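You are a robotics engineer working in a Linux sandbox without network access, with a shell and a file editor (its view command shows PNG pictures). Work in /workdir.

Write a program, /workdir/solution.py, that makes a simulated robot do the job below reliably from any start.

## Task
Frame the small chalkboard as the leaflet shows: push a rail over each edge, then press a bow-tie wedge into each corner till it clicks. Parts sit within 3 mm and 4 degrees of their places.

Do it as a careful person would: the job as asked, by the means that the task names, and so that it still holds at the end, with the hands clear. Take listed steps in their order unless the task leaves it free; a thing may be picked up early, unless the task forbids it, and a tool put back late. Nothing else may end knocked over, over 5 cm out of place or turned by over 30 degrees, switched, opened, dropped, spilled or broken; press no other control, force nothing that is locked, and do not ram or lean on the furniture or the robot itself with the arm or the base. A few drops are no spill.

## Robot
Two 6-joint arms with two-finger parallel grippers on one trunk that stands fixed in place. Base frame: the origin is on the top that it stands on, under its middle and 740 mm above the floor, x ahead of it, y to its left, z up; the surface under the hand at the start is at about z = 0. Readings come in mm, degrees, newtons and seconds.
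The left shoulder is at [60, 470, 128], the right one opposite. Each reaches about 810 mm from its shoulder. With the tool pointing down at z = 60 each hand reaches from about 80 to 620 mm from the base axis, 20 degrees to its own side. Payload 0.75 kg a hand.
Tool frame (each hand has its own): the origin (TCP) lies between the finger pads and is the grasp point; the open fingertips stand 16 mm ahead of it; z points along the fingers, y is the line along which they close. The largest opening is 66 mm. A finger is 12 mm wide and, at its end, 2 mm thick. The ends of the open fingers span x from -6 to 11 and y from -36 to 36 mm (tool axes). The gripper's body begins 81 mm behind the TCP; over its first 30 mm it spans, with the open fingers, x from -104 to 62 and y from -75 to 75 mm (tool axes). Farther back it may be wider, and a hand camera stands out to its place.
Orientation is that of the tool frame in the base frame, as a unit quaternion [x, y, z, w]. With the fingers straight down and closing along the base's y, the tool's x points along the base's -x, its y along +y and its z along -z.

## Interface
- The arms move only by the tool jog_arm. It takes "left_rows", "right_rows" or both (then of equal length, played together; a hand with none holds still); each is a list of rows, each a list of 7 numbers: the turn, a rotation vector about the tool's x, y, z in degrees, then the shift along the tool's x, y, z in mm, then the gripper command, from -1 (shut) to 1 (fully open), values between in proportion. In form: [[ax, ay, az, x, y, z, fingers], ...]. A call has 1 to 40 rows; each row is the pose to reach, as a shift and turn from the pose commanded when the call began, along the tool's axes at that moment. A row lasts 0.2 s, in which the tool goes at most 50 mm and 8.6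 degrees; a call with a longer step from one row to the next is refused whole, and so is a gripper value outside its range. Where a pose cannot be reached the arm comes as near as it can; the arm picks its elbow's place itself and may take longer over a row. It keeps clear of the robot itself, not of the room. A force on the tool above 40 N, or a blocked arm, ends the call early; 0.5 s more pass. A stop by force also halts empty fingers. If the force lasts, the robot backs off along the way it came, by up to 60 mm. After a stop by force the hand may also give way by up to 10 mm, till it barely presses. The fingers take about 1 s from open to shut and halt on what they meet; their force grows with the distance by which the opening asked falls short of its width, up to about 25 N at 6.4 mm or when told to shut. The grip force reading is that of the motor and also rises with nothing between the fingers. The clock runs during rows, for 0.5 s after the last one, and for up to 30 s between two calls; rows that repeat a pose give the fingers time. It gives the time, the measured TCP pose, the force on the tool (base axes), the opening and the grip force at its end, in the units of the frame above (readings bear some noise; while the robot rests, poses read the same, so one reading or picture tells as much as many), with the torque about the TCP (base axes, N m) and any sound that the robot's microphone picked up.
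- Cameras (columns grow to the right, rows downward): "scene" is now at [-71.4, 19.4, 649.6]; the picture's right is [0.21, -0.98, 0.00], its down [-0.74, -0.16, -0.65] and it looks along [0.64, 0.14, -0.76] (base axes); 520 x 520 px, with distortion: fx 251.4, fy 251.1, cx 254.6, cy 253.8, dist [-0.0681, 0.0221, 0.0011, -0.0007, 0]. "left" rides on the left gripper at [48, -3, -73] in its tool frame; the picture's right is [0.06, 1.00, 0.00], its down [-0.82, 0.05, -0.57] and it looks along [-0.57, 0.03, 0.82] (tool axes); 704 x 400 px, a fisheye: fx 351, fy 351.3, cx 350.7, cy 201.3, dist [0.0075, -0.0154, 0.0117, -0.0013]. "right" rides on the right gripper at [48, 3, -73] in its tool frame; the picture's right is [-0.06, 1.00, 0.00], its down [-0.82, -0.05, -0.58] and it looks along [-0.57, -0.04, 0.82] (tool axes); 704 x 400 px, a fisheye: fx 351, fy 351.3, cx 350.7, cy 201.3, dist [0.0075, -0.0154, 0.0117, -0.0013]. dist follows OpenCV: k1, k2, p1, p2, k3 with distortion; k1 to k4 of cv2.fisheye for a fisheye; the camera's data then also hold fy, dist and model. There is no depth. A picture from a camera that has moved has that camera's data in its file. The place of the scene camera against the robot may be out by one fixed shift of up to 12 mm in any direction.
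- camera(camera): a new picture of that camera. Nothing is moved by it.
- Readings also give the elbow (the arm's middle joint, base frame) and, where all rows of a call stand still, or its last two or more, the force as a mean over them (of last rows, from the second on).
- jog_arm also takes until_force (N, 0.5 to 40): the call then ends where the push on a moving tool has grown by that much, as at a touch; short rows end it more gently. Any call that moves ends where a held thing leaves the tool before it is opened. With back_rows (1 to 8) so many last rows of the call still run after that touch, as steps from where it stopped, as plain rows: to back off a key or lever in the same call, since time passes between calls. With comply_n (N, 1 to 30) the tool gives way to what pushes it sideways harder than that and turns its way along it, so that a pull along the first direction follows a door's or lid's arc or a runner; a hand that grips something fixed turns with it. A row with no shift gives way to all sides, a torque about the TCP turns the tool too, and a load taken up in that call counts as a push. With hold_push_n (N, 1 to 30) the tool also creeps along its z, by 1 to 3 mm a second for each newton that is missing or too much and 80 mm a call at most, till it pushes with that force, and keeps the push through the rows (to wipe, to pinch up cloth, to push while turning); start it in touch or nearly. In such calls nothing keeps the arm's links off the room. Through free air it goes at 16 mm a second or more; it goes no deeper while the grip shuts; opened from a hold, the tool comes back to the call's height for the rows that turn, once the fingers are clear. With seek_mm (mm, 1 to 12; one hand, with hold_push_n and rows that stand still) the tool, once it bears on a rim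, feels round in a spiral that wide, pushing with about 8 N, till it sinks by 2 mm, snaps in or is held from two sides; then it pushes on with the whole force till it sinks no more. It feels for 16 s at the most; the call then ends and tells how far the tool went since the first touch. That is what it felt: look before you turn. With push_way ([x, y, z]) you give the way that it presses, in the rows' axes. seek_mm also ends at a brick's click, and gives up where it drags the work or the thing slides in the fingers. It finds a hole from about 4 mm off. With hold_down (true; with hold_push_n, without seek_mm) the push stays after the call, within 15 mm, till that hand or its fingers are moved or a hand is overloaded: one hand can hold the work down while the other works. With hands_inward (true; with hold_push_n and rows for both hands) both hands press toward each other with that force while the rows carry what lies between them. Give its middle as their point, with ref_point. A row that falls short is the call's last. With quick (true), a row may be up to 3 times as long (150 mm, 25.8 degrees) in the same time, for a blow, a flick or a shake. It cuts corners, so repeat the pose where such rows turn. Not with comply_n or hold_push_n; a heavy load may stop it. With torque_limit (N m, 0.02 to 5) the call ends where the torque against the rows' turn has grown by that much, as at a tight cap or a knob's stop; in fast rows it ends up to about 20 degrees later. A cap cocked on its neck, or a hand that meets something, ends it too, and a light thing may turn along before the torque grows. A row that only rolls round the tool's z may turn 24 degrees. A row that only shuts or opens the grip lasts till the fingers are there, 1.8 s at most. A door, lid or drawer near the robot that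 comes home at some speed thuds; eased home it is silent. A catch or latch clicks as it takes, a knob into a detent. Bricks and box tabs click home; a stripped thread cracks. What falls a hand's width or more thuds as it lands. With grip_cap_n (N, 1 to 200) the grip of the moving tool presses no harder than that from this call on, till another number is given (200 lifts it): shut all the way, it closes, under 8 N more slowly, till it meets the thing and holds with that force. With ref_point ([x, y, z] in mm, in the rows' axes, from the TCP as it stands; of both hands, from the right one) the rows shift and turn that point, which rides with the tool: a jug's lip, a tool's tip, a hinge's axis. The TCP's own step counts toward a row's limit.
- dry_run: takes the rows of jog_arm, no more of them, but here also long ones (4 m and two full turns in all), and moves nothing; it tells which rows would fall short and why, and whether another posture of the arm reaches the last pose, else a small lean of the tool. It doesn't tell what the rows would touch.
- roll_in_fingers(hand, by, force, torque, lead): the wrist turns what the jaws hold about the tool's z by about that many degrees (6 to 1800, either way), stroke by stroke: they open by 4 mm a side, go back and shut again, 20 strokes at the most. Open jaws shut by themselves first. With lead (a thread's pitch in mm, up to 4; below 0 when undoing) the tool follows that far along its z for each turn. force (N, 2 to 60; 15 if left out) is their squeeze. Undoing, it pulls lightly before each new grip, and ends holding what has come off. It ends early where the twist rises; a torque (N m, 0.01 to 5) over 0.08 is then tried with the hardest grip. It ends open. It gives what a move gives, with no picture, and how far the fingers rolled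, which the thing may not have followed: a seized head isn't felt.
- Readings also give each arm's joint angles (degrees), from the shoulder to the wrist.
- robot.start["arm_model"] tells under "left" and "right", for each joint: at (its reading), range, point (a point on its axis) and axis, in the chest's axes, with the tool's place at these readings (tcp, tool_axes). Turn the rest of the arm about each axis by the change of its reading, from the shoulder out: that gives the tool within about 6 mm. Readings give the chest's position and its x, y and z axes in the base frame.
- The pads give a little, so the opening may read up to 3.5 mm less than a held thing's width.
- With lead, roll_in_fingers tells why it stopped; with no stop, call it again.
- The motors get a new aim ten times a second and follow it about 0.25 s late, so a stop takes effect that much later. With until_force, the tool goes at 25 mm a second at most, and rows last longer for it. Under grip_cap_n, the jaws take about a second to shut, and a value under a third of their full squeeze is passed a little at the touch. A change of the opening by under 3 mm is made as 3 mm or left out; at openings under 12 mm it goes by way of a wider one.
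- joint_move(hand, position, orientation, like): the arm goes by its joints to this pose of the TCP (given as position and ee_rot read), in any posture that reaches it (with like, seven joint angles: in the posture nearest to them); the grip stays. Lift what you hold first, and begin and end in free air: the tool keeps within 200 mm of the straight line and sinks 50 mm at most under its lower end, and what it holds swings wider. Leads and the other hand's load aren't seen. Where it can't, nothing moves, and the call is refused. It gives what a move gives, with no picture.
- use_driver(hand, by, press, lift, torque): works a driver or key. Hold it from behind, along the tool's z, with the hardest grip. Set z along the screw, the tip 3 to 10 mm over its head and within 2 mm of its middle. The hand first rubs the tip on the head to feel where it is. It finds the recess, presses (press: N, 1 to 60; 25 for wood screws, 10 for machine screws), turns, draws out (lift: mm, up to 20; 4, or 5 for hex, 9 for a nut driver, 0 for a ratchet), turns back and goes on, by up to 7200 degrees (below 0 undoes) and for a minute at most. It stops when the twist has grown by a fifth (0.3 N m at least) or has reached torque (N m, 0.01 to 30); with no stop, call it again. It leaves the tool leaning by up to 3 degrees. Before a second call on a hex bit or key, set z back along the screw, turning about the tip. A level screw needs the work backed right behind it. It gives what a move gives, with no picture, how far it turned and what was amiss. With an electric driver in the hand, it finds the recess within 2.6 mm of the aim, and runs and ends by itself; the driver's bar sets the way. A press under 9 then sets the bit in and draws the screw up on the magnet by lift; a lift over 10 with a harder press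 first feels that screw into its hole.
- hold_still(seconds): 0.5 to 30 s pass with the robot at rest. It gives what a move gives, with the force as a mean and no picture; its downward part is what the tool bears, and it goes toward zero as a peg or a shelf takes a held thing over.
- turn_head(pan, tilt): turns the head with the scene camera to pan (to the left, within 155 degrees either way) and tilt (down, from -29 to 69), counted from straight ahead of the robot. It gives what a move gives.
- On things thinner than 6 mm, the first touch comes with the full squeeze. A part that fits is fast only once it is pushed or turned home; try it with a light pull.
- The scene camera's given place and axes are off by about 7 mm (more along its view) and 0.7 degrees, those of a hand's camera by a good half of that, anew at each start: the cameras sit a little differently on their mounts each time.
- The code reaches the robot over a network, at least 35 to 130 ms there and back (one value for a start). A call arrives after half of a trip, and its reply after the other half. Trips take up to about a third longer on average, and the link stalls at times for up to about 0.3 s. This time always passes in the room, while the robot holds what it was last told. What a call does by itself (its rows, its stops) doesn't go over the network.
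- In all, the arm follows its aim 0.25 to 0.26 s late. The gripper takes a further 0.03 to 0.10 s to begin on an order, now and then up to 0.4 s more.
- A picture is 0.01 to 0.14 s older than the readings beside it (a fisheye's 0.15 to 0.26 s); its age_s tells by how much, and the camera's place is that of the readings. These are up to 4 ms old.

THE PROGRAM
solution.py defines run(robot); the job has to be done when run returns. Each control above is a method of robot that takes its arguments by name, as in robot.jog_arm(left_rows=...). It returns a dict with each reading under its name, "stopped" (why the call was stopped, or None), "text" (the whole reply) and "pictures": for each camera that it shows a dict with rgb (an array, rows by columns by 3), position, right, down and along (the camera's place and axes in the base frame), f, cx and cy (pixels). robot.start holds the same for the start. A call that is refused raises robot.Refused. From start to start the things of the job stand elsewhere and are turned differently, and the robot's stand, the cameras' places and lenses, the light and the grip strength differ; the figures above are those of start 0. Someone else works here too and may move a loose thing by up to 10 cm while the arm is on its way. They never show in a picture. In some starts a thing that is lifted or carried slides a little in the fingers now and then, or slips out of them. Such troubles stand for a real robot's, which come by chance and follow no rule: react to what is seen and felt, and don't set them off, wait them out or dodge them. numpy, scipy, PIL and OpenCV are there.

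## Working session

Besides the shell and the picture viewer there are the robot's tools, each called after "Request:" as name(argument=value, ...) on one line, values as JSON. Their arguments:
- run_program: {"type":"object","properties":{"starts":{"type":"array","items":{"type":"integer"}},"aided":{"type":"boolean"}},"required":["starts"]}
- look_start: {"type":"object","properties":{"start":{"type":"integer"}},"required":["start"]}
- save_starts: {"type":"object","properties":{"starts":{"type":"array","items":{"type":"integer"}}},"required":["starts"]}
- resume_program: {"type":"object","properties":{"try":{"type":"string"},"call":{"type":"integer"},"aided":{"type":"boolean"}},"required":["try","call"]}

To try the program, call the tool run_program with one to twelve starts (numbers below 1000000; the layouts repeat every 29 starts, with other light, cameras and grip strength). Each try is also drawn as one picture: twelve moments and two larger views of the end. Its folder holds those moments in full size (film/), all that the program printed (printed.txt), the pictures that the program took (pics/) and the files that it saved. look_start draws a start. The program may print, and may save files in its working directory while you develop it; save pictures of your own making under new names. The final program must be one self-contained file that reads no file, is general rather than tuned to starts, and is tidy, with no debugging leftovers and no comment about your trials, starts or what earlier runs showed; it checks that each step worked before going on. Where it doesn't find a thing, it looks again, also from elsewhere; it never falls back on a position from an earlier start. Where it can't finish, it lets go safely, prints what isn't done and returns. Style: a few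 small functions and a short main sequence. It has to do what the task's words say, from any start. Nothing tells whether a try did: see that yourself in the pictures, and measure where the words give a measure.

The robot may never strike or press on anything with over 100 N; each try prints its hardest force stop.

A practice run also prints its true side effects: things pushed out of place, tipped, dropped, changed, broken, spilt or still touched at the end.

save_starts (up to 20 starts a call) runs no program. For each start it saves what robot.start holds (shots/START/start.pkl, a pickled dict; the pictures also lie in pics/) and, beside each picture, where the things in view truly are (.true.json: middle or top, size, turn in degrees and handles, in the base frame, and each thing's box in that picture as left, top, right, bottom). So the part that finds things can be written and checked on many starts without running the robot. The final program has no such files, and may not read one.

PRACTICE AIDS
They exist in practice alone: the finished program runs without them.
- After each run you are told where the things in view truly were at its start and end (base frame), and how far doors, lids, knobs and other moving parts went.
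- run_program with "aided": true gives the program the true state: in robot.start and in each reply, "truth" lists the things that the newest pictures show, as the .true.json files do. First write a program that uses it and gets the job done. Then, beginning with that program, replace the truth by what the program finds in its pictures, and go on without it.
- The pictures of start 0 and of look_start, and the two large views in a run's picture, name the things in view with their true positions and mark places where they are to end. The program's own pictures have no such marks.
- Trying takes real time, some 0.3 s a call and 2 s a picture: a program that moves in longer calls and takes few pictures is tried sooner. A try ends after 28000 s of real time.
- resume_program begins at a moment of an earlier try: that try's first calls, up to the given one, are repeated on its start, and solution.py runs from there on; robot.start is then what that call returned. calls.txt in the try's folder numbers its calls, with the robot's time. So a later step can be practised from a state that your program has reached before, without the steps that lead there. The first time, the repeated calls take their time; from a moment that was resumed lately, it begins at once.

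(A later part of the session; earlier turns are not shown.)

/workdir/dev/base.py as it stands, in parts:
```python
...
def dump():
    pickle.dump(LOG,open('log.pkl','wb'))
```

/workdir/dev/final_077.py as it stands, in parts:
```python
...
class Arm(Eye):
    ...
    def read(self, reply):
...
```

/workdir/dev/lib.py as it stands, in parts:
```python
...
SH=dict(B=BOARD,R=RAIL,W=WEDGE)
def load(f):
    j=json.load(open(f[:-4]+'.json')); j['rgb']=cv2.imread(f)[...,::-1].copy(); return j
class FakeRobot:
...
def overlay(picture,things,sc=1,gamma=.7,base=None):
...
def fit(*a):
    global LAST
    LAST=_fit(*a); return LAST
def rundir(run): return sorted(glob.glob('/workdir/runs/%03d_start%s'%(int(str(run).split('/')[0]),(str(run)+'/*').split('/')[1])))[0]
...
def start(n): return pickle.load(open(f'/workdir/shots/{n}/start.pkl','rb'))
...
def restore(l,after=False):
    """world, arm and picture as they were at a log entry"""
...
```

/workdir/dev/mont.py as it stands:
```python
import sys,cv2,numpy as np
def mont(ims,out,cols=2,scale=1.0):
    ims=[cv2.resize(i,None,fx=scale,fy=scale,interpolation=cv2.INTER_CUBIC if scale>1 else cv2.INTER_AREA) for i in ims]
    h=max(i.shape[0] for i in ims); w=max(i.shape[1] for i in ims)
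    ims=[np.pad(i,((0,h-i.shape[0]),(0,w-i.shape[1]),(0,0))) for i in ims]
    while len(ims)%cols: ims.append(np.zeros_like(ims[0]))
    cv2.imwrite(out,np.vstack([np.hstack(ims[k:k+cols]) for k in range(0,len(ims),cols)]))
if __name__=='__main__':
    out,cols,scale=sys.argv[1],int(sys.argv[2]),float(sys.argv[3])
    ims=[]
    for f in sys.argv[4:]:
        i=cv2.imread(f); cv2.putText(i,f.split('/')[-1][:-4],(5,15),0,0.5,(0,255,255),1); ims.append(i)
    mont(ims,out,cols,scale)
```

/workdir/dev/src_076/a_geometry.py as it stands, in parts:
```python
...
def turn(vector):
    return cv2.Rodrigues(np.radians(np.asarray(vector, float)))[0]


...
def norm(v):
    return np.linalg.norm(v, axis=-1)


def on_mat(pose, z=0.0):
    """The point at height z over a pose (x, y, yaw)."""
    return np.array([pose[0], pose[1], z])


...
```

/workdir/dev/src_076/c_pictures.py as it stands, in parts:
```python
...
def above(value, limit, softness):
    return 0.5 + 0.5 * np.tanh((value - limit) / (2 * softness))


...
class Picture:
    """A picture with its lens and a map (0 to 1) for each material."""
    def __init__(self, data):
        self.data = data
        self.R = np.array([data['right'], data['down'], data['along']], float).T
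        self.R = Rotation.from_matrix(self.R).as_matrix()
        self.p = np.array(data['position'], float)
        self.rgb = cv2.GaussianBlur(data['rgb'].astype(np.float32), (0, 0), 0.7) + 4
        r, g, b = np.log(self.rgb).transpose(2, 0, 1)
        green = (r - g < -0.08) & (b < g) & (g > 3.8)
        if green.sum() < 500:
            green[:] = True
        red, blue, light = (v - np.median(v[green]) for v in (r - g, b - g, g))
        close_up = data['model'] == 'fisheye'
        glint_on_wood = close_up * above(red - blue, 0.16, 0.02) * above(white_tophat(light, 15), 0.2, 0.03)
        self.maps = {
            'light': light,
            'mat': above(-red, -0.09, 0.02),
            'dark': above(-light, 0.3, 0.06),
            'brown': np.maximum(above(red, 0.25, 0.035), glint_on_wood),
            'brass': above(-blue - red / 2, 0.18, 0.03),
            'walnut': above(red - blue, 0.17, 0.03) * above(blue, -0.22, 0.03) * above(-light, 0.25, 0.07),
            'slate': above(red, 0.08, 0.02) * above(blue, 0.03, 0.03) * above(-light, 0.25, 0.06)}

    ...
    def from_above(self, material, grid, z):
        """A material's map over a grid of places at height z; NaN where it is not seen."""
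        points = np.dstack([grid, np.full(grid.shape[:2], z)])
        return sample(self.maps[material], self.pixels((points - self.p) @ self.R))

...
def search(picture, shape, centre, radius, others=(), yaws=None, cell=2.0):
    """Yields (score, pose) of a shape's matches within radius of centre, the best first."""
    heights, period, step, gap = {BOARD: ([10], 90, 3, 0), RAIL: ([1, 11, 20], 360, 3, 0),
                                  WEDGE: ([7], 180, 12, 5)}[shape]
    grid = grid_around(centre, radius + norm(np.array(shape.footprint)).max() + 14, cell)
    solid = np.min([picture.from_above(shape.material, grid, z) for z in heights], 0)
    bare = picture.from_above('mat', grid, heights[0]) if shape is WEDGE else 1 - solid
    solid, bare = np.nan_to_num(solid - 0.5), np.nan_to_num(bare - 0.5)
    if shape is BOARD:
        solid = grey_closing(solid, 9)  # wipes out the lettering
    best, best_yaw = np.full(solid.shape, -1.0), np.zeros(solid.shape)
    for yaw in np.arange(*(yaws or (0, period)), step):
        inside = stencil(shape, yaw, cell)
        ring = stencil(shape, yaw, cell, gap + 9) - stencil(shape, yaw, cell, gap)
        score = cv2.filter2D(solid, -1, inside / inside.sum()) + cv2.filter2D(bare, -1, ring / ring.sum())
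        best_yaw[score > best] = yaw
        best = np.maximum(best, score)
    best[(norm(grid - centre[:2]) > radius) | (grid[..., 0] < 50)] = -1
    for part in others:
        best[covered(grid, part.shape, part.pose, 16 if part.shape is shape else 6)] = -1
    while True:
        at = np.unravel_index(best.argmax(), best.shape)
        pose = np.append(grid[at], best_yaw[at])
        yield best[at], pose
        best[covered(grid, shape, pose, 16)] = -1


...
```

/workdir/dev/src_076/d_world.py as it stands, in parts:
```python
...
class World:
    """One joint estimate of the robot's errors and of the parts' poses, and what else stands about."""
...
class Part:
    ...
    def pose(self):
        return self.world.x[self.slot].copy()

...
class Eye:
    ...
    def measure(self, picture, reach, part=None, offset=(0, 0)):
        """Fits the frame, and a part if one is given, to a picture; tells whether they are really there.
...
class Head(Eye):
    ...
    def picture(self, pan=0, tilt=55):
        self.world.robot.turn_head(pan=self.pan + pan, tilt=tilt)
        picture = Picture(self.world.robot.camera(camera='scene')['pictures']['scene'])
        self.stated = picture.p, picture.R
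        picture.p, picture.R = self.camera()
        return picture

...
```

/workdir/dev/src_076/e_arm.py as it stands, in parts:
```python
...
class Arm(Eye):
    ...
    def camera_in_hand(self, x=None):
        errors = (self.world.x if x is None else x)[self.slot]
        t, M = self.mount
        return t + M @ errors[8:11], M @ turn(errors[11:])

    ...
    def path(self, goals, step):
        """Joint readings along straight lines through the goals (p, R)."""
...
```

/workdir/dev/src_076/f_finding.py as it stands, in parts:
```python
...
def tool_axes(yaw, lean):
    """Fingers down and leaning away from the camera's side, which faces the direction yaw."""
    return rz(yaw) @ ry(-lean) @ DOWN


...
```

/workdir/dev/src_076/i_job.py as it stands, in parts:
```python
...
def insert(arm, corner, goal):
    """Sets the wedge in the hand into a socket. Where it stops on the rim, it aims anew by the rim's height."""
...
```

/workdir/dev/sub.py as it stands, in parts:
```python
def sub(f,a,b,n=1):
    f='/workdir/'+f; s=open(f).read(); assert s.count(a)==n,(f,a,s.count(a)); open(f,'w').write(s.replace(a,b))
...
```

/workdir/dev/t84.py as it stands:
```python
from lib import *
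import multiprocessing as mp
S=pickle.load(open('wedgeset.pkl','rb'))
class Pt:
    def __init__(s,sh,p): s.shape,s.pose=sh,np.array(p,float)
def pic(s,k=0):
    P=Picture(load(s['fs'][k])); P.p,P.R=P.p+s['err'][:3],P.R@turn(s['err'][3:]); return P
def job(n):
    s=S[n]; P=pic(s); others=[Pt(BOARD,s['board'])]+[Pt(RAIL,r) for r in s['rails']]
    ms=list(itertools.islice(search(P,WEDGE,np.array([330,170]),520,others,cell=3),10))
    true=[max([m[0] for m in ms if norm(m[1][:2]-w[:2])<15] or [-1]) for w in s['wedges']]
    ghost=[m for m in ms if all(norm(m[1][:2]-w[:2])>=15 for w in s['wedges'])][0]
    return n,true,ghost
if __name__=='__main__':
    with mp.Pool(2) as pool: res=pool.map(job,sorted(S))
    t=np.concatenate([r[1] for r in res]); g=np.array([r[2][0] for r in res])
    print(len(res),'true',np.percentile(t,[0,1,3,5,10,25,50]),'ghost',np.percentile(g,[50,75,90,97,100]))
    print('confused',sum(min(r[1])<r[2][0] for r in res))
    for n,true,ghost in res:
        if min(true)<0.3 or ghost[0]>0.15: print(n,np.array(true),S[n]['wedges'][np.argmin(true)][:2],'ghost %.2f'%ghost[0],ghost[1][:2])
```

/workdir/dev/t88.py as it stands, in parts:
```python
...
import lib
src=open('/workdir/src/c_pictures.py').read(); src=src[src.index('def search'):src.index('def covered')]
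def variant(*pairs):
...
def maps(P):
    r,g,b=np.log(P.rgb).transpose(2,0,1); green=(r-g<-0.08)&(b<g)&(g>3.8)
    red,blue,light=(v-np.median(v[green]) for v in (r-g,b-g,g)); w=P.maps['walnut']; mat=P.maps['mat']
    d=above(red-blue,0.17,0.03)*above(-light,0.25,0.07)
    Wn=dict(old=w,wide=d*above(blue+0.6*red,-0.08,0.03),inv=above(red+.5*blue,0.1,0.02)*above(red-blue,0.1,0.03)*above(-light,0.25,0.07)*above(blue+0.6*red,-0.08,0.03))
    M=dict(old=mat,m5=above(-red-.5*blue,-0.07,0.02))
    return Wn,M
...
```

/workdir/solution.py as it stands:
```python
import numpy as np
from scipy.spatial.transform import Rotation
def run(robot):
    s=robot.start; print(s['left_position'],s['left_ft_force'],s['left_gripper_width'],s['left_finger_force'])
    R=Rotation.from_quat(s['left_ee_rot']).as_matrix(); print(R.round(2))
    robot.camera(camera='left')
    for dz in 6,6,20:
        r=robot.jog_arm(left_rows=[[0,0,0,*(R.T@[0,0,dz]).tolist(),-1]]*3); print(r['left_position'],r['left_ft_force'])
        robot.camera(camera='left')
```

Request:
resume_program(try="077_start143", call=995)

```text
start 143: the program ran to its end; ended at 1861 s after 7 calls; force stops 0; side effects: cs wedge1 is still touched; picture: runs/079_start143/film.png
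truly, at the start (base frame, mm): grooved frame rail middle [313.0, 454.0, 11.0], turned 170.0 degrees; grooved frame rail middle [225.0, -17.0, 11.0], turned 10.0 degrees; grooved frame rail middle [425.0, -160.0, 11.0], turned 4.0 degrees; grooved frame rail middle [370.0, 354.0, 11.0], turned -173.0 degrees; bow-tie wedge middle [395.0, 529.0, 7.0], turned -3.0 degrees; bow-tie wedge middle [349.0, 272.0, 7.0], turned -153.0 degrees; bow-tie wedge middle [568.0, -222.0, 7.0], turned 13.0 degrees; bow-tie wedge middle [405.0, -45.0, 7.0], turned 141.0 degrees; small lettered chalkboard middle [360.0, 125.0, 8.0], turned -90.0 degrees; frame leaflet middle [616.0, 110.0, 133.0], turned -91.0 degrees; pumpkin rib middle [365.0, -349.0, 67.0], turned 90.0 degrees; pumpkin rib middle [300.0, -349.0, 67.0], turned 90.0 degrees; pumpkin rib middle [430.0, -349.0, 67.0], turned 90.0 degrees; lantern roof middle [285.0, 672.0, 34.0], turned -88.0 degrees; mug middle [635.0, 685.0, 48.0], turned 60.0 degrees
truly, at the end (base frame, mm): grooved frame rail middle [361.0, 218.0, 11.0], turned -178.0 degrees; grooved frame rail middle [273.0, 124.0, 11.0], turned -88.0 degrees; grooved frame rail middle [368.0, 34.0, 11.0], turned 1.0 degrees; grooved frame rail middle [457.0, 128.0, 11.0], turned 92.0 degrees; bow-tie wedge middle [449.0, 222.0, 41.0], turned 92.0 degrees; bow-tie wedge middle [278.0, 34.0, 20.0], turned 92.0 degrees; bow-tie wedge middle [568.0, -222.0, 7.0], turned 13.0 degrees; bow-tie wedge middle [458.0, 38.0, 20.0], turned -178.0 degrees; small lettered chalkboard middle [365.0, 126.0, 8.0], turned -88.0 degrees; frame leaflet middle [616.0, 110.0, 133.0], turned -91.0 degrees; pumpkin rib middle [300.0, -349.0, 67.0], turned 90.0 degrees; pumpkin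 rib middle [365.0, -349.0, 67.0], turned 90.0 degrees; pumpkin rib middle [430.0, -349.0, 67.0], turned 90.0 degrees; slotted oak stand middle [365.0, -535.0, 64.0], turned -90.0 degrees; pumpkin leaflet middle [619.0, -535.0, 133.0], turned -90.0 degrees
[449.8, 215.2, 47.4] [-0.7, 0.9, 7.1] 26.9 33.0
[[ 0.66  0.75 -0.01]
 [ 0.75 -0.66  0.02]
 [ 0.01 -0.02 -1.  ]]
[447.9, 216.1, 47.9] [-2.5, 0.5, -0.7]
[445.8, 217.5, 48.8] [-4.5, 2.7, -1.5]
[446.0, 217.8, 60.1] [-1.1, 0.0, -3.1]
```

```bash
cd /workdir/dev; python - <<'E'
import cv2,glob,numpy as np,mont
fs=sorted(glob.glob('../runs/079_start143/pics/*left.png')); print(fs)
mont.mont([np.uint8(255*(cv2.imread(f)[100:260,270:450]/255.)**.6) for f in fs[-4:]],'m1.png',4,1.9)
E
```

```text
['../runs/079_start143/pics/1063_left.png', '../runs/079_start143/pics/1065_left.png', '../runs/079_start143/pics/1067_left.png', '../runs/079_start143/pics/1069_left.png']
```

View /workdir/dev/m1.png

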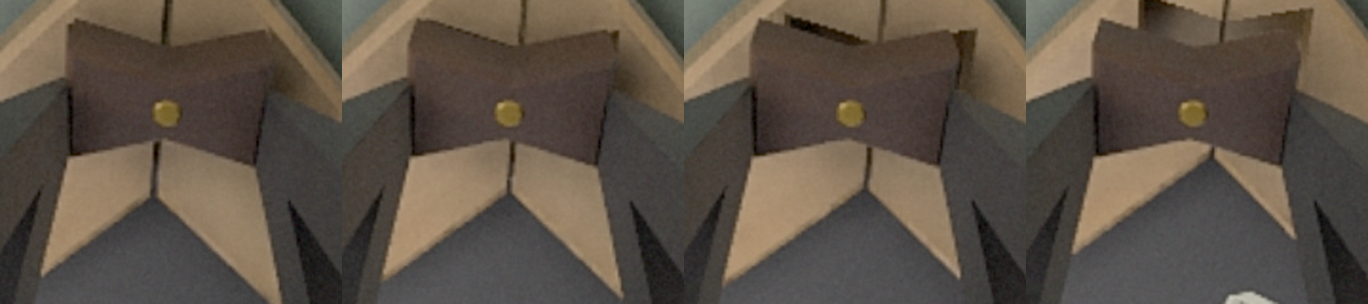

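```bash
cd /workdir/dev; cat > t101.py <<'E'
from lib import *
d=rundir('77/143')
fs=sorted((f for f in glob.glob(d+'/pics/*.png') if not os.path.basename(f).startswith('000')),key=lambda f:int(os.path.basename(f).split('_')[0]))
F=[fs[136],fs[140]]+sorted(glob.glob('../runs/079_start143/pics/*left.png'))[-4:]
rails=np.array([[361,218,-178],[457,128,92],[273,124,-88],[368,34,1.5]],float)
W=World(FakeRobot(start(0))); A=W.left
import mont; ims=[]; hint=np.zeros(6)
for f in F:
    A.width=38 if f==F[0] else 26.9; P=A.picture(load(f)); j=load(f); p0,R0=np.array(j['position']),Picture(j).R
    t,M=A.camera_in_hand()
    # wedge in camera frame
    wed=[]
    if f!=F[0]:
        def pw(x): return [(WEDGE,M.T@turn(x[3:])@tool_axes(90,0).T,M.T@(np.array([4,0,22.])+x[:3]-t))]
        x,c,sh,_=fit(P,pw,np.zeros(6),np.diag([3,3,4,2,5,2])**2.,36); wed=pw(x)
    def placed(x):
        p,R=p0+x[:3],turn(x[3:6])@R0
        return [(RAIL,R.T@rz(r[2]),R.T@(on_mat(r)-p)) for r in rails+x[6:].reshape(4,3)]+wed
    best=None
    for h in [hint]+[np.array([0,0,z,0,0,0.])+np.append(np.random.randn(2)*6,np.zeros(4)) for z in (-15,-10,-5,0,5)*3]:
        r=fit(P,placed,np.zeros(18),np.diag([10,10,15,4,4,4]+[.7,.7,.3]*4)**2.,36,4,np.append(h,np.zeros(12)))
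        if best is None or r[2]>best[2]: best=r
    y,c,s2,_=best; hint=y[:6]; p,R=p0+y[:3],turn(y[3:6])@R0
    print(os.path.basename(f),'cam err',y[:6],'sd z %.2f'%c[2,2]**.5,'share %.2f'%s2,*(['wedge',p+R@wed[0][2],'%.2f'%sh,'dist %.1f'%norm(wed[0][2])] if wed else []))
    ims.append(overlay(P,placed(y),1))
mont.mont(ims[1:3],'m1.png',2)
E
python t101.py
```

```text
1005_left.png cam err [-1.37 -0.68 -3.18  0.44 -1.4  -1.53] sd z 1.01 share 0.70
1025_left.png cam err [-1.6  -0.8  -2.26  0.64 -1.48 -1.52] sd z 1.48 share 0.69 wedge [449.51 217.88  70.38] 1.00 dist 104.7
1063_left.png cam err [-6.31 -5.16 -1.9   3.23 -3.32 -1.27] sd z 1.13 share 0.91 wedge [445.27 224.24  22.09] 0.18 dist 103.4
1065_left.png cam err [-5.58 -5.37 -1.94  3.22 -3.12 -1.38] sd z 1.31 share 0.93 wedge [449.77 219.4   21.26] 0.96 dist 104.0
1067_left.png cam err [-4.6  -6.15 -1.42  3.49 -2.98 -1.45] sd z 1.15 share 0.87 wedge [444.56 224.12  24.41] 0.28 dist 102.5
1069_left.png cam err [-1.17 -7.61 -4.76  3.64 -1.16 -1.44] sd z 1.66 share 0.76 wedge [447.95 220.15  31.3 ] 0.83 dist 104.7
```

Request:
save_starts(starts=[1000,1001,1002,1003,1004,1005,1006,1007,1008,1009,1010,1011,1012,1013,1014,1015,1016,1017,1018,1019])

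```text
shots/1000: start.pkl, pics/000_scene.true.json, pics/000_right.true.json, pics/000_left.true.json
shots/1001: start.pkl, pics/000_scene.true.json, pics/000_right.true.json, pics/000_left.true.json
shots/1002: start.pkl, pics/000_scene.true.json, pics/000_right.true.json, pics/000_left.true.json
shots/1003: start.pkl, pics/000_scene.true.json, pics/000_right.true.json, pics/000_left.true.json
shots/1004: start.pkl, pics/000_scene.true.json, pics/000_right.true.json, pics/000_left.true.json
shots/1005: start.pkl, pics/000_scene.true.json, pics/000_right.true.json, pics/000_left.true.json
shots/1006: start.pkl, pics/000_scene.true.json, pics/000_right.true.json, pics/000_left.true.json
shots/1007: start.pkl, pics/000_scene.true.json, pics/000_right.true.json, pics/000_left.true.json
shots/1008: start.pkl, pics/000_scene.true.json, pics/000_right.true.json, pics/000_left.true.json
shots/1009: start.pkl, pics/000_scene.true.json, pics/000_right.true.json, pics/000_left.true.json
shots/1010: start.pkl, pics/000_scene.true.json, pics/000_right.true.json, pics/000_left.true.json
shots/1011: start.pkl, pics/000_scene.true.json, pics/000_right.true.json, pics/000_left.true.json
shots/1012: start.pkl, pics/000_scene.true.json, pics/000_right.true.json, pics/000_left.true.json
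shots/1013: start.pkl, pics/000_scene.true.json, pics/000_right.true.json, pics/000_left.true.json
shots/1014: start.pkl, pics/000_scene.true.json, pics/000_right.true.json, pics/000_left.true.json
shots/1015: start.pkl, pics/000_scene.true.json, pics/000_right.true.json, pics/000_left.true.json
shots/1016: start.pkl, pics/000_scene.true.json, pics/000_right.true.json, pics/000_left.true.json
shots/1017: start.pkl, pics/000_scene.true.json, pics/000_right.true.json, pics/000_left.true.json
shots/1018: start.pkl, pics/000_scene.true.json, pics/000_right.true.json, pics/000_left.true.json
shots/1019: start.pkl, pics/000_scene.true.json, pics/000_right.true.json, pics/000_left.true.json
```

```bash
cd /workdir/dev; cp final_077.py ../solution.py; python - <<'E'
import re,glob,numpy as np
F=[]
for d in sorted(glob.glob('../runs/07[1256]_*/trace.txt')):
    T=open(d).read().split('\n'); ins=False; f=[]
    for l in T:
        s=l[4:].strip()
        if s.startswith('sink '): ins=True
        if ins and s.startswith('. bow'):
            ins=False; f+=[float(b) for a,b in re.findall(r' (-?[\d.]+)\] F(-?\d+)',s) if float(a)>26.5]
    if f: F.append(max(f))
print(np.bincount(np.int32(F).clip(0)))
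E
grep -l wedgeset t*.py | head -3; cat $(grep -l "dump.*wedgeset" t*.py | head -1) | cut -c1-250; ls ../shots | wc -l
```

```text
[ 0  0 25 20  1]
t84.py
49
```

```bash
cd /workdir/dev; grep -l wedgeset *.py; python - <<'E'
import pickle,json
S=pickle.load(open('wedgeset.pkl','rb')); print(len(S),sorted(S)[-3:]); print(S[sorted(S)[-1]])
t=json.load(open('../shots/1000/pics/000_scene.true.json')); print(str(t)[:700])
E
```

```text
mkwedgeset.py
t84.py
72 [89, 90, 91]
{'fs': ['/workdir/runs/068_start91/pics/034_scene.png'], 'err': array([ 2.62591359, -4.59676059,  4.63648162,  0.20663249,  0.51810357,
        0.28709146]), 'wedges': [(174.0, -145.0, 5.0), (278.0, 420.0, 173.0), (336.0, 510.0, 1.0), (399.0, -222.0, 59.0)], 'rails': [(346.0, 277.0, -164.0), (362.0, -36.0, -9.0), (372.0, -115.0, -5.0), (431.0, 413.0, 163.0)], 'board': array([3.62000159e+02, 1.31769890e+02, 1.46638507e-02])}
{'time_s': 0.0, 'things': [{'name': 'grooved frame rail', 'centre': [300.0, 372.0, 11.0], 'size': [220.0, 36.0, 22.0], 'yaw': -176.0, 'tilt': 0, 'foot_top_z': [0.0, 22.0], 'box': [162, 226, 191, 278]}, {'name': 'grooved frame rail', 'centre': [373.0, -46.0, 11.0], 'size': [220.0, 36.0, 22.0], 'yaw': 2.0, 'tilt': 0, 'foot_top_z': [0.0, 22.0], 'box': [291, 230, 305, 284]}, {'name': 'grooved frame rail', 'centre': [284.0, -119.0, 11.0], 'size': [220.0, 36.0, 22.0], 'yaw': -2.0, 'tilt': 0, 'foot_top_z': [0.0, 22.0], 'box': [309, 254, 326, 315]}, {'name': 'grooved frame rail', 'centre': [298.0, 282.0, 11.0], 'size': [220.0, 36.0, 22.0], 'yaw': 177.0, 'tilt': 0, 'foot_top_z': [0.0, 22.0], 'box': [
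```

Request:
save_starts(starts=[1020,1021,1022,1023,1024,1025,1026,1027,1028,1029,1030,1031,1032,1033,1034,1035,1036,1037,1038,141])

```text
shots/1020: start.pkl, pics/000_scene.true.json, pics/000_right.true.json, pics/000_left.true.json
shots/1021: start.pkl, pics/000_scene.true.json, pics/000_right.true.json, pics/000_left.true.json
shots/1022: start.pkl, pics/000_scene.true.json, pics/000_right.true.json, pics/000_left.true.json
shots/1023: start.pkl, pics/000_scene.true.json, pics/000_right.true.json, pics/000_left.true.json
shots/1024: start.pkl, pics/000_scene.true.json, pics/000_right.true.json, pics/000_left.true.json
shots/1025: start.pkl, pics/000_scene.true.json, pics/000_right.true.json, pics/000_left.true.json
shots/1026: start.pkl, pics/000_scene.true.json, pics/000_right.true.json, pics/000_left.true.json
shots/1027: start.pkl, pics/000_scene.true.json, pics/000_right.true.json, pics/000_left.true.json
shots/1028: start.pkl, pics/000_scene.true.json, pics/000_right.true.json, pics/000_left.true.json
shots/1029: start.pkl, pics/000_scene.true.json, pics/000_right.true.json, pics/000_left.true.json
shots/1030: start.pkl, pics/000_scene.true.json, pics/000_right.true.json, pics/000_left.true.json
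shots/1031: start.pkl, pics/000_scene.true.json, pics/000_right.true.json, pics/000_left.true.json
shots/1032: start.pkl, pics/000_scene.true.json, pics/000_right.true.json, pics/000_left.true.json
shots/1033: start.pkl, pics/000_scene.true.json, pics/000_right.true.json, pics/000_left.true.json
shots/1034: start.pkl, pics/000_scene.true.json, pics/000_right.true.json, pics/000_left.true.json
shots/1035: start.pkl, pics/000_scene.true.json, pics/000_right.true.json, pics/000_left.true.json
shots/1036: start.pkl, pics/000_scene.true.json, pics/000_right.true.json, pics/000_left.true.json
shots/1037: start.pkl, pics/000_scene.true.json, pics/000_right.true.json, pics/000_left.true.json
shots/1038: start.pkl, pics/000_scene.true.json, pics/000_right.true.json, pics/000_left.true.json
shots/141: start.pkl, pics/000_scene.true.json, pics/000_right.true.json, pics/000_left.true.json
```

```bash
cd /workdir/dev; cat > t102.py <<'E'
from lib import *
import multiprocessing as mp
class Pt:
    def __init__(s,sh,p): s.shape,s.pose=sh,np.array(p,float)
LAY={}
for f in glob.glob('../shots/*/pics/*.true.json'):
    n=int(f.split('/')[2])%29
    for t in json.load(open(f))['things']:
        k={'grooved frame rail':'R','bow-tie wedge':'W','small lettered chalkboard':'B'}.get(t['name'])
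        if k: LAY.setdefault(n,set()).add((k,*t['centre'][:2],t['yaw']))
FS={}
for f in glob.glob('../shots/*/pics/000_scene.png'): FS[int(f.split('/')[2])]=f
for f in glob.glob('../runs/*/pics/000_scene.png'):
    r=f.split('/')[2]
    if os.path.exists(f[:-4]+'.json') and json.load(open(f[:-4]+'.json'))['position'][2]>600 and len(glob.glob(f[:-13]+'00[45]_scene.png')): FS.setdefault(int(r.split('start')[1]),f)
def chroma(P):
    r,g,b=np.log(P.rgb).transpose(2,0,1); green=(r-g<-0.08)&(b<g)&(g>3.8)
    if green.sum()<500: green[:]=True
    return [v-np.median(v[green]) for v in (r-g,b-g,g)]
def variants(P):
    red,blue,light=chroma(P)
    mat0=above(-red,-.09,.02); mat1=above(-red-blue.clip(-.12,0),-.09,.02)
    base=above(red-blue,.17,.03)*above(-light,.25,.07)
    yield mat0,base*above(blue,-.22,.03)
    yield mat1,base
    yield mat1,base*above(blue+.6*(-light-.6).clip(0),-.22,.03)
    yield mat1,base*above(blue+.4*(-light-.3).clip(0),-.22,.03)
def job(n):
    P=Picture(load(FS[n])); L=LAY[n%29]; out=[]
    others=[Pt(SH[k],p) for k,*p in L if k!='W']; W=sorted(p for k,*p in L if k=='W')
    for mat,wal in variants(P):
        P.maps['mat'],P.maps['walnut']=mat,wal
        ms=list(itertools.islice(search(P,WEDGE,np.array([330,170]),520,others,cell=3),9))
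        true=[max([m[0] for m in ms if norm(m[1][:2]-w[:2])<25] or [-1]) for w in W]
        ghost=[m for m in ms if all(norm(m[1][:2]-w[:2])>=25 for w in W)][0]
        out.append((true+[9]*4)[:4]+[ghost[0],*ghost[1][:2]])
    return out
if __name__=='__main__':
    N=sorted(FS); print(len(N),[k for k,v in LAY.items() if len(v)!=9])
    with mp.Pool(2) as pool: A=np.array(pool.map(job,N))
    pickle.dump((N,A),open('head.pkl','wb'))
    vis=(A[:,:,:4].max(1)>.3)&(A[:,0,:4]<9)
    for v in range(A.shape[1]): print(v,'true',np.percentile(A[:,v,:4][vis],[0,1,3,5,10,25,50]),'<.35',(A[:,v,:4][vis]<.35).sum(),'ghost',np.percentile(A[:,v,4],[50,75,90,97,100]),(A[:,v,4]>.35).sum())
    for i,n in enumerate(N):
        if (A[i,:,:4][:,vis[i]]<.35).any() or (A[i,:,4]>.35).any(): print(n,A[i,:,:4][:,vis[i]].min(1) if vis[i].any() else '',A[i,:,4],A[i,1,5:])
E
time python t102.py
```

```text
177 [23, 15, 9, 5, 21, 20, 16, 22, 24, 0]
0 true [-1.    0.32  0.47  0.55  0.64  0.72  0.78] <.35 8 ghost [0.19 0.24 0.74 0.82 0.91] 25
1 true [-1.    0.43  0.62  0.65  0.7   0.77  0.82] <.35 3 ghost [0.4  0.5  0.78 0.87 0.94] 176
2 true [-1.    0.43  0.62  0.65  0.7   0.77  0.82] <.35 3 ghost [0.38 0.39 0.78 0.87 0.94] 172
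3 true [-1.    0.43  0.62  0.65  0.7   0.77  0.82] <.35 3 ghost [0.38 0.4  0.78 0.87 0.94] 174
0 [0.78 0.83 0.83 0.83] [0.16 0.4  0.38 0.38] [333. 323.]
1 [0.72 0.81 0.8  0.81] [0.07 0.38 0.38 0.38] [333. 569.]
2 [0.65 0.67 0.67 0.67] [0.24 0.38 0.38 0.38] [408. 563.]
3 [0.69 0.69 0.69 0.69] [0.2  0.38 0.38 0.38] [498. 608.]
4 [0.78 0.79 0.79 0.79] [0.05 0.45 0.38 0.38] [354. 404.]
5 [0.48 0.55 0.55 0.55] [0.23 0.39 0.39 0.39] [435. 617.]
6 [0.77 0.81 0.81 0.81] [0.05 0.4  0.4  0.4 ] [528. 563.]
7 [0.66 0.7  0.7  0.7 ] [0.11 0.56 0.39 0.41] [276. 401.]
8 [0.68 0.68 0.68 0.68] [0.19 0.44 0.38 0.38] [ 252. -106.]
9 [0.81 0.82 0.81 0.82] [0.07 0.39 0.39 0.39] [240. 557.]
10 [0.69 0.75 0.74 0.75] [0.2  0.37 0.37 0.37] [591. 566.]
11 [0.78 0.79 0.79 0.79] [0.11 0.41 0.39 0.39] [162. 338.]
12 [0.64 0.64 0.64 0.64] [0.22 0.36 0.36 0.36] [390. 566.]
13 [0.66 0.82 0.82 0.82] [0.18 0.39 0.39 0.39] [504. 569.]
14 [0.74 0.82 0.82 0.82] [0.02 0.41 0.37 0.38] [213. 341.]
15 [-1.    0.78  0.78  0.78] [0.74 0.76 0.76 0.76] [177. 530.]
16 [0.71 0.71 0.71 0.71] [0.84 0.89 0.89 0.89] [ 312. -244.]
17 [0.64 0.64 0.64 0.64] [0.24 0.37 0.37 0.37] [336. 551.]
18 [0.66 0.67 0.67 0.67] [0.25 0.4  0.4  0.4 ] [447. 563.]
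19 [0.72 0.75 0.75 0.75] [0.22 0.38 0.38 0.38] [243. 566.]
20 [0.47 0.73 0.73 0.73] [0.   0.36 0.35 0.36] [480. 608.]
21 [0.77 0.79 0.78 0.79] [0.24 0.42 0.38 0.38] [ 228. -334.]
22 [0.75 0.82 0.82 0.82] [0.19 0.53 0.38 0.42] [459. 551.]
23 [0.72 0.84 0.84 0.84] [0.05 0.39 0.39 0.39] [540. 545.]
24 [0.66 0.68 0.68 0.68] [0.4  0.46 0.43 0.45] [ 288. -319.]
25 [0.73 0.74 0.74 0.74] [0.24 0.38 0.38 0.38] [468. 548.]
26 [0.55 0.57 0.56 0.57] [0.76 0.79 0.79 0.79] [486. 479.]
27 [0.55 0.64 0.64 0.64] [0.14 0.44 0.38 0.38] [234. 443.]
28 [0.72 0.74 0.74 0.74] [0.07 0.47 0.38 0.38] [258. -97.]
29 [0.78 0.85 0.84 0.85] [0.23 0.39 0.39 0.39] [453. 545.]
30 [0.66 0.79 0.79 0.79] [0.74 0.8  0.8  0.8 ] [561. 482.]
32 [0.69 0.7  0.7  0.7 ] [0.06 0.39 0.39 0.39] [462. 617.]
33 [0.78 0.81 0.8  0.81] [0.14 0.49 0.37 0.37] [246. 275.]
34 [0.55 0.62 0.62 0.62] [0.06 0.49 0.38 0.38] [246. 332.]
35 [0.82 0.85 0.85 0.85] [0.2  0.4  0.39 0.39] [264. 395.]
36 [0.7  0.79 0.78 0.79] [0.15 0.51 0.38 0.39] [261. 401.]
37 [0.7  0.75 0.75 0.75] [0.15 0.39 0.39 0.39] [540. 575.]
38 [0.77 0.79 0.78 0.79] [0.19 0.53 0.39 0.39] [222. 509.]
39 [0.7  0.78 0.78 0.78] [0.2  0.37 0.37 0.37] [249. 557.]
40 [0.77 0.77 0.77 0.77] [0.23 0.39 0.39 0.39] [537. 578.]
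41 [0.43 0.8  0.77 0.79] [-0.    0.38  0.36  0.38] [651. 560.]
42 [0.64 0.7  0.7  0.7 ] [0.2  0.39 0.37 0.37] [195. 380.]
43 [0.7  0.71 0.7  0.71] [0.27 0.39 0.39 0.39] [393. 560.]
44 [0.64 0.69 0.69 0.69] [0.14 0.39 0.38 0.38] [ 222. -286.]
45 [0.71 0.74 0.74 0.74] [0.13 0.51 0.39 0.4 ] [243. 395.]
46 [0.26 0.72 0.71 0.72] [-0.    0.37  0.35  0.36] [348. 578.]
47 [0.67 0.77 0.77 0.77] [0.15 0.38 0.38 0.38] [510. 551.]
49 [0.62 0.75 0.75 0.75] [0.19 0.43 0.37 0.38] [249. 398.]
50 [0.84 0.85 0.84 0.85] [0.82 0.86 0.86 0.86] [369. 500.]
51 [0.78 0.82 0.82 0.82] [0.1  0.41 0.37 0.37] [501. 569.]
52 [0.78 0.83 0.83 0.83] [0.21 0.38 0.37 0.38] [240. 569.]
53 [0.64 0.64 0.64 0.64] [0.26 0.38 0.38 0.38] [528. 560.]
54 [0.76 0.76 0.76 0.76] [0.18 0.53 0.38 0.39] [279. 338.]
55 [0.51 0.6  0.6  0.6 ] [0.05 0.39 0.39 0.39] [525. 572.]
56 [0.59 0.66 0.65 0.66] [0.07 0.38 0.38 0.38] [318. 569.]
57 [0.77 0.78 0.78 0.78] [0.1  0.38 0.38 0.38] [465. 569.]
58 [0.8  0.87 0.87 0.87] [0.12 0.39 0.39 0.39] [648. 569.]
59 [0.41 0.43 0.43 0.43] [0.15 0.4  0.39 0.4 ] [543. 569.]
60 [0.8  0.81 0.81 0.81] [0.13 0.44 0.4  0.4 ] [150. 335.]
61 [0.73 0.75 0.75 0.75] [0.81 0.83 0.82 0.83] [444.  56.]
62 [0.78 0.79 0.79 0.79] [0.23 0.53 0.38 0.4 ] [321. 452.]
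63 [0.41 0.43 0.43 0.43] [0.23 0.4  0.4  0.4 ] [141. 602.]
64 [0.78 0.8  0.8  0.8 ] [0.23 0.6  0.38 0.43] [264. 395.]
65 [0.62 0.65 0.65 0.65] [0.23 0.36 0.36 0.36] [342. 566.]
66 [0.64 0.69 0.69 0.69] [0.74 0.77 0.77 0.77] [ 459. -196.]
67 [0.73 0.75 0.74 0.74] [0.15 0.52 0.38 0.38] [213. 503.]
68 [0.73 0.81 0.81 0.81] [0.82 0.86 0.86 0.86] [576. 485.]
69 [0.74 0.78 0.78 0.78] [0.16 0.47 0.37 0.38] [ 276. -337.]
70 [0.75 0.76 0.76 0.76] [0.21 0.38 0.38 0.38] [510. 572.]
71 [0.41 0.81 0.79 0.81] [0.   0.38 0.37 0.38] [363. 572.]
72 [0.77 0.8  0.8  0.8 ] [0.16 0.38 0.38 0.38] [465. 563.]
73 [0.72 0.85 0.84 0.85] [-0.    0.39  0.39  0.39] [276. 623.]
74 [0.77 0.78 0.78 0.78] [0.23 0.53 0.37 0.39] [288. 284.]
75 [0.43 0.5  0.5  0.5 ] [0.14 0.37 0.36 0.37] [234. 569.]
76 [0.66 0.66 0.66 0.66] [0.23 0.37 0.37 0.37] [660. 569.]
77 [0.73 0.78 0.78 0.78] [0.1  0.38 0.38 0.38] [429. 551.]
78 [0.76 0.79 0.79 0.79] [0.2  0.38 0.38 0.38] [330. 617.]
79 [0.43 0.68 0.68 0.68] [0.16 0.38 0.37 0.37] [240. 566.]
80 [0.32 0.76 0.7  0.75] [0.07 0.39 0.25 0.3 ] [ 453. -334.]
81 [0.85 0.87 0.86 0.87] [0.78 0.83 0.83 0.83] [390. 494.]
82 [0.73 0.74 0.73 0.74] [0.26 0.49 0.38 0.41] [ 261. -331.]
83 [0.73 0.8  0.8  0.8 ] [0.16 0.53 0.38 0.38] [270. 404.]
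84 [0.55 0.56 0.56 0.56] [0.28 0.39 0.39 0.39] [264. 569.]
85 [0.83 0.86 0.86 0.86] [0.85 0.89 0.88 0.89] [ 594. -223.]
87 [0.75 0.77 0.77 0.77] [0.21 0.47 0.38 0.38] [333. 335.]
88 [0.69 0.73 0.73 0.73] [0.19 0.39 0.39 0.39] [498. 569.]
89 [0.78 0.79 0.79 0.79] [0.23 0.4  0.4  0.4 ] [402. 572.]
90 [0.66 0.75 0.75 0.75] [0.07 0.53 0.37 0.38] [237. 458.]
91 [0.77 0.78 0.78 0.78] [0.82 0.9  0.9  0.9 ] [ 393. -196.]
92 [0.56 0.62 0.62 0.62] [0.14 0.37 0.37 0.37] [258. 617.]
93 [0.83 0.84 0.84 0.84] [0.26 0.4  0.4  0.4 ] [243. 584.]
94 [0.68 0.69 0.69 0.69] [0.24 0.5  0.38 0.42] [ 288. -343.]
95 [0.53 0.69 0.69 0.69] [0.11 0.45 0.36 0.37] [285. 302.]
96 [0.75 0.75 0.75 0.75] [0.25 0.49 0.39 0.39] [234. 494.]
97 [0.7  0.73 0.73 0.73] [0.82 0.86 0.86 0.86] [570. 500.]
98 [0.75 0.76 0.76 0.76] [0.16 0.36 0.35 0.36] [621. 557.]
99 [-1.    0.74  0.74  0.74] [0.78 0.87 0.87 0.87] [522. 506.]
100 [0.75 0.79 0.79 0.79] [0.17 0.38 0.38 0.38] [321. 572.]
102 [ 0.47 -1.   -1.   -1.  ] [0.6  0.81 0.8  0.81] [177. 491.]
105 [0.61 0.62 0.62 0.62] [0.12 0.38 0.37 0.38] [567. 569.]
106 [0.81 0.85 0.84 0.85] [0.23 0.39 0.39 0.39] [381. 551.]
107 [0.64 0.69 0.69 0.69] [0.15 0.4  0.39 0.4 ] [261. 611.]
108 [0.74 0.74 0.74 0.74] [0.21 0.39 0.36 0.36] [ 231. -334.]
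109 [0.72 0.75 0.75 0.75] [0.11 0.52 0.37 0.38] [471. 554.]
110 [0.77 0.78 0.78 0.78] [0.23 0.51 0.37 0.46] [ 366. -100.]
111 [0.67 0.67 0.67 0.67] [0.67 0.72 0.72 0.72] [480. 476.]
112 [0.74 0.75 0.75 0.75] [0.23 0.37 0.37 0.37] [255. 560.]
113 [0.59 0.63 0.63 0.63] [0.21 0.41 0.36 0.36] [270. 365.]
114 [0.39 0.42 0.42 0.42] [0.24 0.42 0.35 0.35] [360. 413.]
116 [0.79 0.87 0.86 0.87] [0.04 0.37 0.37 0.37] [348. 569.]
117 [0.39 0.41 0.41 0.41] [0.21 0.55 0.38 0.39] [210. 320.]
118 [0.73 0.75 0.75 0.75] [0.75 0.78 0.78 0.78] [ 360. -232.]
119 [0.77 0.83 0.83 0.83] [0.13 0.39 0.39 0.39] [573. 617.]
120 [0.76 0.8  0.79 0.8 ] [0.15 0.45 0.37 0.37] [351. 410.]
121 [0.48 0.55 0.55 0.55] [0.01 0.37 0.37 0.37] [216. 620.]
122 [0.75 0.83 0.82 0.83] [0.07 0.4  0.39 0.4 ] [399. 575.]
123 [0.69 0.78 0.78 0.78] [0.14 0.45 0.38 0.38] [276. 401.]
124 [0.65 0.78 0.78 0.78] [0.02 0.38 0.38 0.38] [450. 575.]
125 [0.78 0.78 0.78 0.78] [0.85 0.88 0.88 0.88] [ 315. -256.]
126 [-1.    0.82  0.82  0.82] [0.75 0.77 0.77 0.77] [570. 515.]
127 [0.8  0.81 0.81 0.81] [0.25 0.38 0.38 0.38] [501. 551.]
128 [0.64 0.65 0.65 0.65] [0.28 0.5  0.37 0.45] [ 276. -346.]
129 [0.67 0.8  0.8  0.8 ] [0.1  0.41 0.38 0.38] [201. 392.]
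130 [0.67 0.67 0.67 0.67] [0.21 0.39 0.38 0.39] [549. 551.]
131 [0.7  0.73 0.73 0.73] [0.24 0.37 0.37 0.37] [342. 611.]
132 [0.86 0.9  0.9  0.9 ] [0.78 0.81 0.81 0.81] [429. 503.]
134 [0.69 0.7  0.69 0.7 ] [0.16 0.52 0.38 0.38] [237. 410.]
135 [0.8  0.92 0.92 0.92] [0.8  0.82 0.82 0.82] [399. 266.]
136 [0.75 0.79 0.79 0.79] [0.05 0.39 0.39 0.39] [531. 620.]
137 [0.81 0.84 0.83 0.84] [0.11 0.39 0.39 0.39] [387. 548.]
138 [0.71 0.74 0.73 0.74] [0.22 0.53 0.38 0.38] [459. 536.]
140 [0.82 0.82 0.82 0.82] [0.91 0.94 0.94 0.94] [ 267. -208.]
141 [-1.    0.77  0.69  0.76] [0.01 0.36 0.34 0.36] [492. 572.]
142 [0.58 0.59 0.59 0.59] [0.25 0.37 0.37 0.37] [543. 569.]
143 [0.61 0.75 0.74 0.75] [0.23 0.41 0.38 0.38] [372. 419.]
144 [0.67 0.67 0.67 0.67] [0.21 0.39 0.39 0.39] [507. 557.]
145 [0.73 0.74 0.74 0.74] [0.25 0.36 0.36 0.36] [252. 563.]
147 [0.81 0.83 0.83 0.83] [0.06 0.37 0.37 0.37] [396. 569.]
1000 [ 0.32 -1.   -1.   -1.  ] [0.66 0.67 0.67 0.67] [495. 365.]
1001 [0.67 0.68 0.68 0.68] [0.23 0.36 0.36 0.36] [213. 617.]
1002 [0.61 0.63 0.63 0.63] [0.2  0.38 0.38 0.38] [645. 578.]
1003 [0.43 0.72 0.72 0.72] [0.13 0.38 0.38 0.38] [414. 575.]
1004 [0.66 0.76 0.76 0.76] [0.19 0.38 0.38 0.38] [300. 569.]
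1005 [0.74 0.77 0.77 0.77] [0.23 0.38 0.38 0.38] [303. 569.]
1006 [0.66 0.76 0.76 0.76] [0.2  0.37 0.37 0.37] [498. 608.]
1007 [0.77 0.84 0.84 0.84] [0.11 0.39 0.39 0.39] [375. 563.]
1008 [0.75 0.8  0.8  0.8 ] [0.03 0.42 0.35 0.36] [ 456. -334.]
1009 [0.83 0.87 0.87 0.87] [0.06 0.46 0.38 0.38] [204. 392.]
1010 [0.72 0.77 0.76 0.77] [0.21 0.38 0.38 0.38] [351. 572.]
1011 [0.76 0.82 0.82 0.82] [0.2  0.39 0.39 0.39] [480. 554.]
1012 [0.53 0.54 0.54 0.54] [0.22 0.39 0.39 0.39] [348. 569.]
1013 [0.63 0.74 0.74 0.74] [0.15 0.43 0.4  0.4 ] [366. 419.]
1014 [0.59 0.81 0.8  0.81] [0.12 0.39 0.38 0.39] [642. 557.]
1015 [ 0.78 -1.   -1.   -1.  ] [0.08 0.83 0.82 0.83] [417. 323.]
1016 [0.75 0.79 0.79 0.79] [0.1  0.38 0.38 0.38] [297. 563.]
1017 [0.75 0.81 0.81 0.81] [0.18 0.4  0.4  0.4 ] [351. 554.]
1018 [0.63 0.63 0.63 0.63] [0.19 0.49 0.41 0.42] [228. 458.]
1019 [0.53 0.8  0.79 0.8 ] [0.25 0.46 0.4  0.4 ] [339. 467.]
1020 [0.39 0.4  0.4  0.4 ] [0.13 0.36 0.36 0.36] [252. 614.]
1021 [0.79 0.82 0.82 0.82] [0.72 0.76 0.76 0.76] [414. 485.]
1022 [0.64 0.64 0.64 0.64] [0.27 0.37 0.37 0.37] [528. 575.]
1023 [0.64 0.77 0.77 0.77] [0.15 0.38 0.38 0.38] [570. 563.]
1024 [0.68 0.75 0.74 0.75] [0.21 0.39 0.39 0.39] [549. 563.]
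1025 [0.65 0.67 0.67 0.67] [0.23 0.38 0.38 0.38] [528. 572.]
1026 [0.81 0.85 0.85 0.85] [0.13 0.39 0.39 0.39] [471. 575.]
1027 [0.8  0.86 0.86 0.86] [0.82 0.84 0.84 0.84] [294. 515.]
1029 [0.71 0.74 0.74 0.74] [0.14 0.41 0.39 0.39] [246. 344.]
1030 [0.68 0.71 0.71 0.71] [0.21 0.37 0.37 0.37] [507. 608.]
1031 [0.67 0.8  0.8  0.8 ] [0.17 0.4  0.38 0.38] [ 267. -337.]
1032 [0.78 0.78 0.78 0.78] [0.04 0.38 0.38 0.38] [210. 569.]
1033 [0.63 0.72 0.72 0.72] [0.22 0.38 0.38 0.38] [498. 560.]
1034 [0.74 0.78 0.78 0.78] [0.17 0.37 0.37 0.37] [531. 557.]
1035 [0.75 0.79 0.79 0.79] [0.09 0.4  0.4  0.4 ] [600. 614.]
1036 [0.68 0.72 0.72 0.72] [0.15 0.38 0.38 0.38] [303. 581.]
1037 [0.72 0.78 0.78 0.78] [0.07 0.53 0.4  0.41] [474. 548.]
1038 [0.8  0.83 0.83 0.83] [0.19 0.43 0.39 0.39] [ 261. -328.]
real	1m42.923s
user	2m53.007s
sys	0m7.054s
```

```bash
cd /workdir; python - <<'E'
import sys
sys.path.insert(0,'dev')
from sub import *
sub('src/c_pictures.py',"""        self.maps = {
            'light': light,
            'mat': above(-red, -0.09, 0.02),
""","""        # Sunlight makes the mat and the dark wood yellower than they are in the shade.
        sun_on_mat, sun_on_walnut = np.clip(-blue, 0, 0.12), np.clip(-0.6 * (light + 0.55), 0, 0.3)
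        self.maps = {
            'light': light,
            'mat': above(sun_on_mat - red, -0.09, 0.02),
""")
sub('src/c_pictures.py',"""            'walnut': above(red - blue, 0.17, 0.03) * above(blue, -0.22, 0.03) * above(-light, 0.25, 0.07),
""","""            'walnut': (above(red - blue, 0.17, 0.03) * above(blue + sun_on_walnut, -0.22, 0.03)
                       * above(-light, 0.25, 0.07)),
""")
E
cd dev; python t84.py | head -2; cat > t103.py <<'E'
from lib import *
import lib, multiprocessing as mp
def chroma(P):
    r,g,b=np.log(P.rgb).transpose(2,0,1); green=(r-g<-0.08)&(b<g)&(g>3.8)
    if green.sum()<500: green[:]=True
    return [v-np.median(v[green]) for v in (r-g,b-g,g)]
first=[]
_f=lib.fit
def f(*a):
    r=_f(*a); first.append(r); return r
lib.fit=f
def job(d):
    out=[]
    L=[l for l in pickle.load(open(d+'log.pkl','rb')) if (l['tag']=='look' and 'parts1' in l and l['parts1'][0][0]=='W') or (l['load'] and l['load'][0]=='W' and 'load1' in l)]
    for l in L[::2]:
        l['data']['rgb']=cv2.imdecode(l['data']['png'],1)[...,::-1].copy(); res=[]
        for v in range(2):
            W,A,P=restore(l); red,blue,light=chroma(P); old=P.maps['walnut']
            if v==0: P.maps['walnut']=np.where(np.isnan(old),np.nan,above(red-blue,.17,.03)*above(blue,-.22,.03)*above(-light,.25,.07)).astype(np.float32)
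            first.clear()
            if l['load']:
                A.load.play,A.load.rocking=.8,2.; ok=True
                try: A.load.measure(P)
                except Trouble: ok=False
                res.append((ok,max(r[2] for r in first),*A.load.t))
            else:
                part=[p for p in W.parts if p.slot==l['parts1'][0][1]]
                if not part: break
                ok=A.measure(P,10,part[0]); res.append((ok,min(first[0][3]),*part[0].pose[:2],0))
        else: out.append((d[-13:],l['call'],bool(l['load']),np.array(res,float)))
    return out
if __name__=='__main__':
    with mp.Pool(2) as pool: R=sum(pool.map(job,sorted(glob.glob('/workdir/runs/07[1256]*/'))),[])
    for ld in 0,1:
        A=np.array([r[3] for r in R if r[2]==ld]); print('load' if ld else 'look',len(A),'ok',A[:,:,0].sum(0),'moved',np.percentile(norm(A[:,0,2:]-A[:,1,2:]),[50,90,99,100]))
        g=A[:,:,0].any(1)
        for v in range(2): print(np.percentile(A[g,v,1],[0,1,3,5,10,25,50]))
    print('worse',[(r[0],r[1],r[2],r[3][:,1].round(2).tolist()) for r in R if r[3][1,1]<r[3][0,1]-.12][:8],'better',sum(r[3][1,1]>r[3][0,1]+.12 for r in R))
E
python t103.py
```

```text
72 true [-1.   -1.   -1.    0.45  0.67  0.76  0.82] ghost [0.38 0.39 0.81 0.86 0.88]
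confused 9
look 348 ok [322. 325.] moved [0.   0.01 2.52 6.82]
[0.11 0.4  0.52 0.58 0.63 0.76 0.87]
[0.35 0.44 0.53 0.58 0.64 0.75 0.87]
load 332 ok [331. 331.] moved [0.   0.01 0.06 1.61]
[0.5  0.78 0.82 0.83 0.87 0.92 1.  ]
[0.5  0.76 0.83 0.84 0.87 0.92 1.  ]
worse [('/071_start71/', 741, False, [0.78, 0.61]), ('/071_start95/', 735, False, [0.61, 0.44]), ('/071_start99/', 569, False, [0.94, 0.61]), ('072_start105/', 392, True, [0.98, 0.85]), ('075_start113/', 117, False, [0.81, 0.64]), ('075_start113/', 701, False, [0.83, 0.61]), ('076_start124/', 1060, False, [0.72, 0.56]), ('076_start131/', 822, False, [0.67, 0.5])] better 6
```

```bash
cd /workdir/dev; cat > t104.py <<'E'
from t84 import *
if __name__=='__main__':
    with mp.Pool(2) as pool: res=pool.map(job,sorted(S))
    print('weak',[(n,round(float(t),2)) for n,T,g in res for t in T if -1<t<.6])
    print('missing',[(n,round(float(g[0]),2),int(min(norm(g[1][:2]-w[:2]) for w,t in zip(S[n]['wedges'],T) if t==-1))) for n,T,g in res if min(T)==-1])
    print('ghost',[(n,round(float(g[0]),2),g[1][:2].round().tolist()) for n,T,g in res if min(T)>-1 and g[0]>.41])
E
python t104.py
```

```text
weak [(55, 0.53), (63, 0.44), (63, 0.48), (84, 0.54)]
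missing [(22, 0.8, 15), (24, 0.85, 15), (41, 0.88, 15), (43, 0.84, 15), (66, 0.81, 15), (67, 0.86, 16), (79, 0.86, 15), (85, 0.87, 17), (87, 0.84, 17)]
ghost []
```

```bash
cd /workdir; python - <<'E'
import sys
sys.path.insert(0,'dev')
from sub import *
sub('src/c_pictures.py',"bare = picture.from_above('mat', grid, heights[0]) if shape is WEDGE else 1 - solid","bare = picture.from_above('mat', grid, heights[0]) - solid if shape is WEDGE else 1 - solid")
E
cd dev; sed -i 's/g\[0\]>.41/g[0]>.27/; s/-1<t<.6/-1<t<.55/' t104.py; python t104.py | cut -c1-700; python t84.py | head -1
```

```text
weak [(34, 0.4), (55, 0.52), (63, 0.26), (63, 0.48), (84, 0.54)]
missing [(22, 0.8, 15), (24, 0.81, 15), (41, 0.84, 15), (43, 0.83, 15), (66, 0.78, 15), (67, 0.85, 16), (79, 0.82, 15), (85, 0.85, 16), (87, 0.83, 17)]
ghost []
72 true [-1.   -1.   -1.    0.31  0.66  0.74  0.8 ] ghost [0.13 0.14 0.8  0.84 0.85]
```

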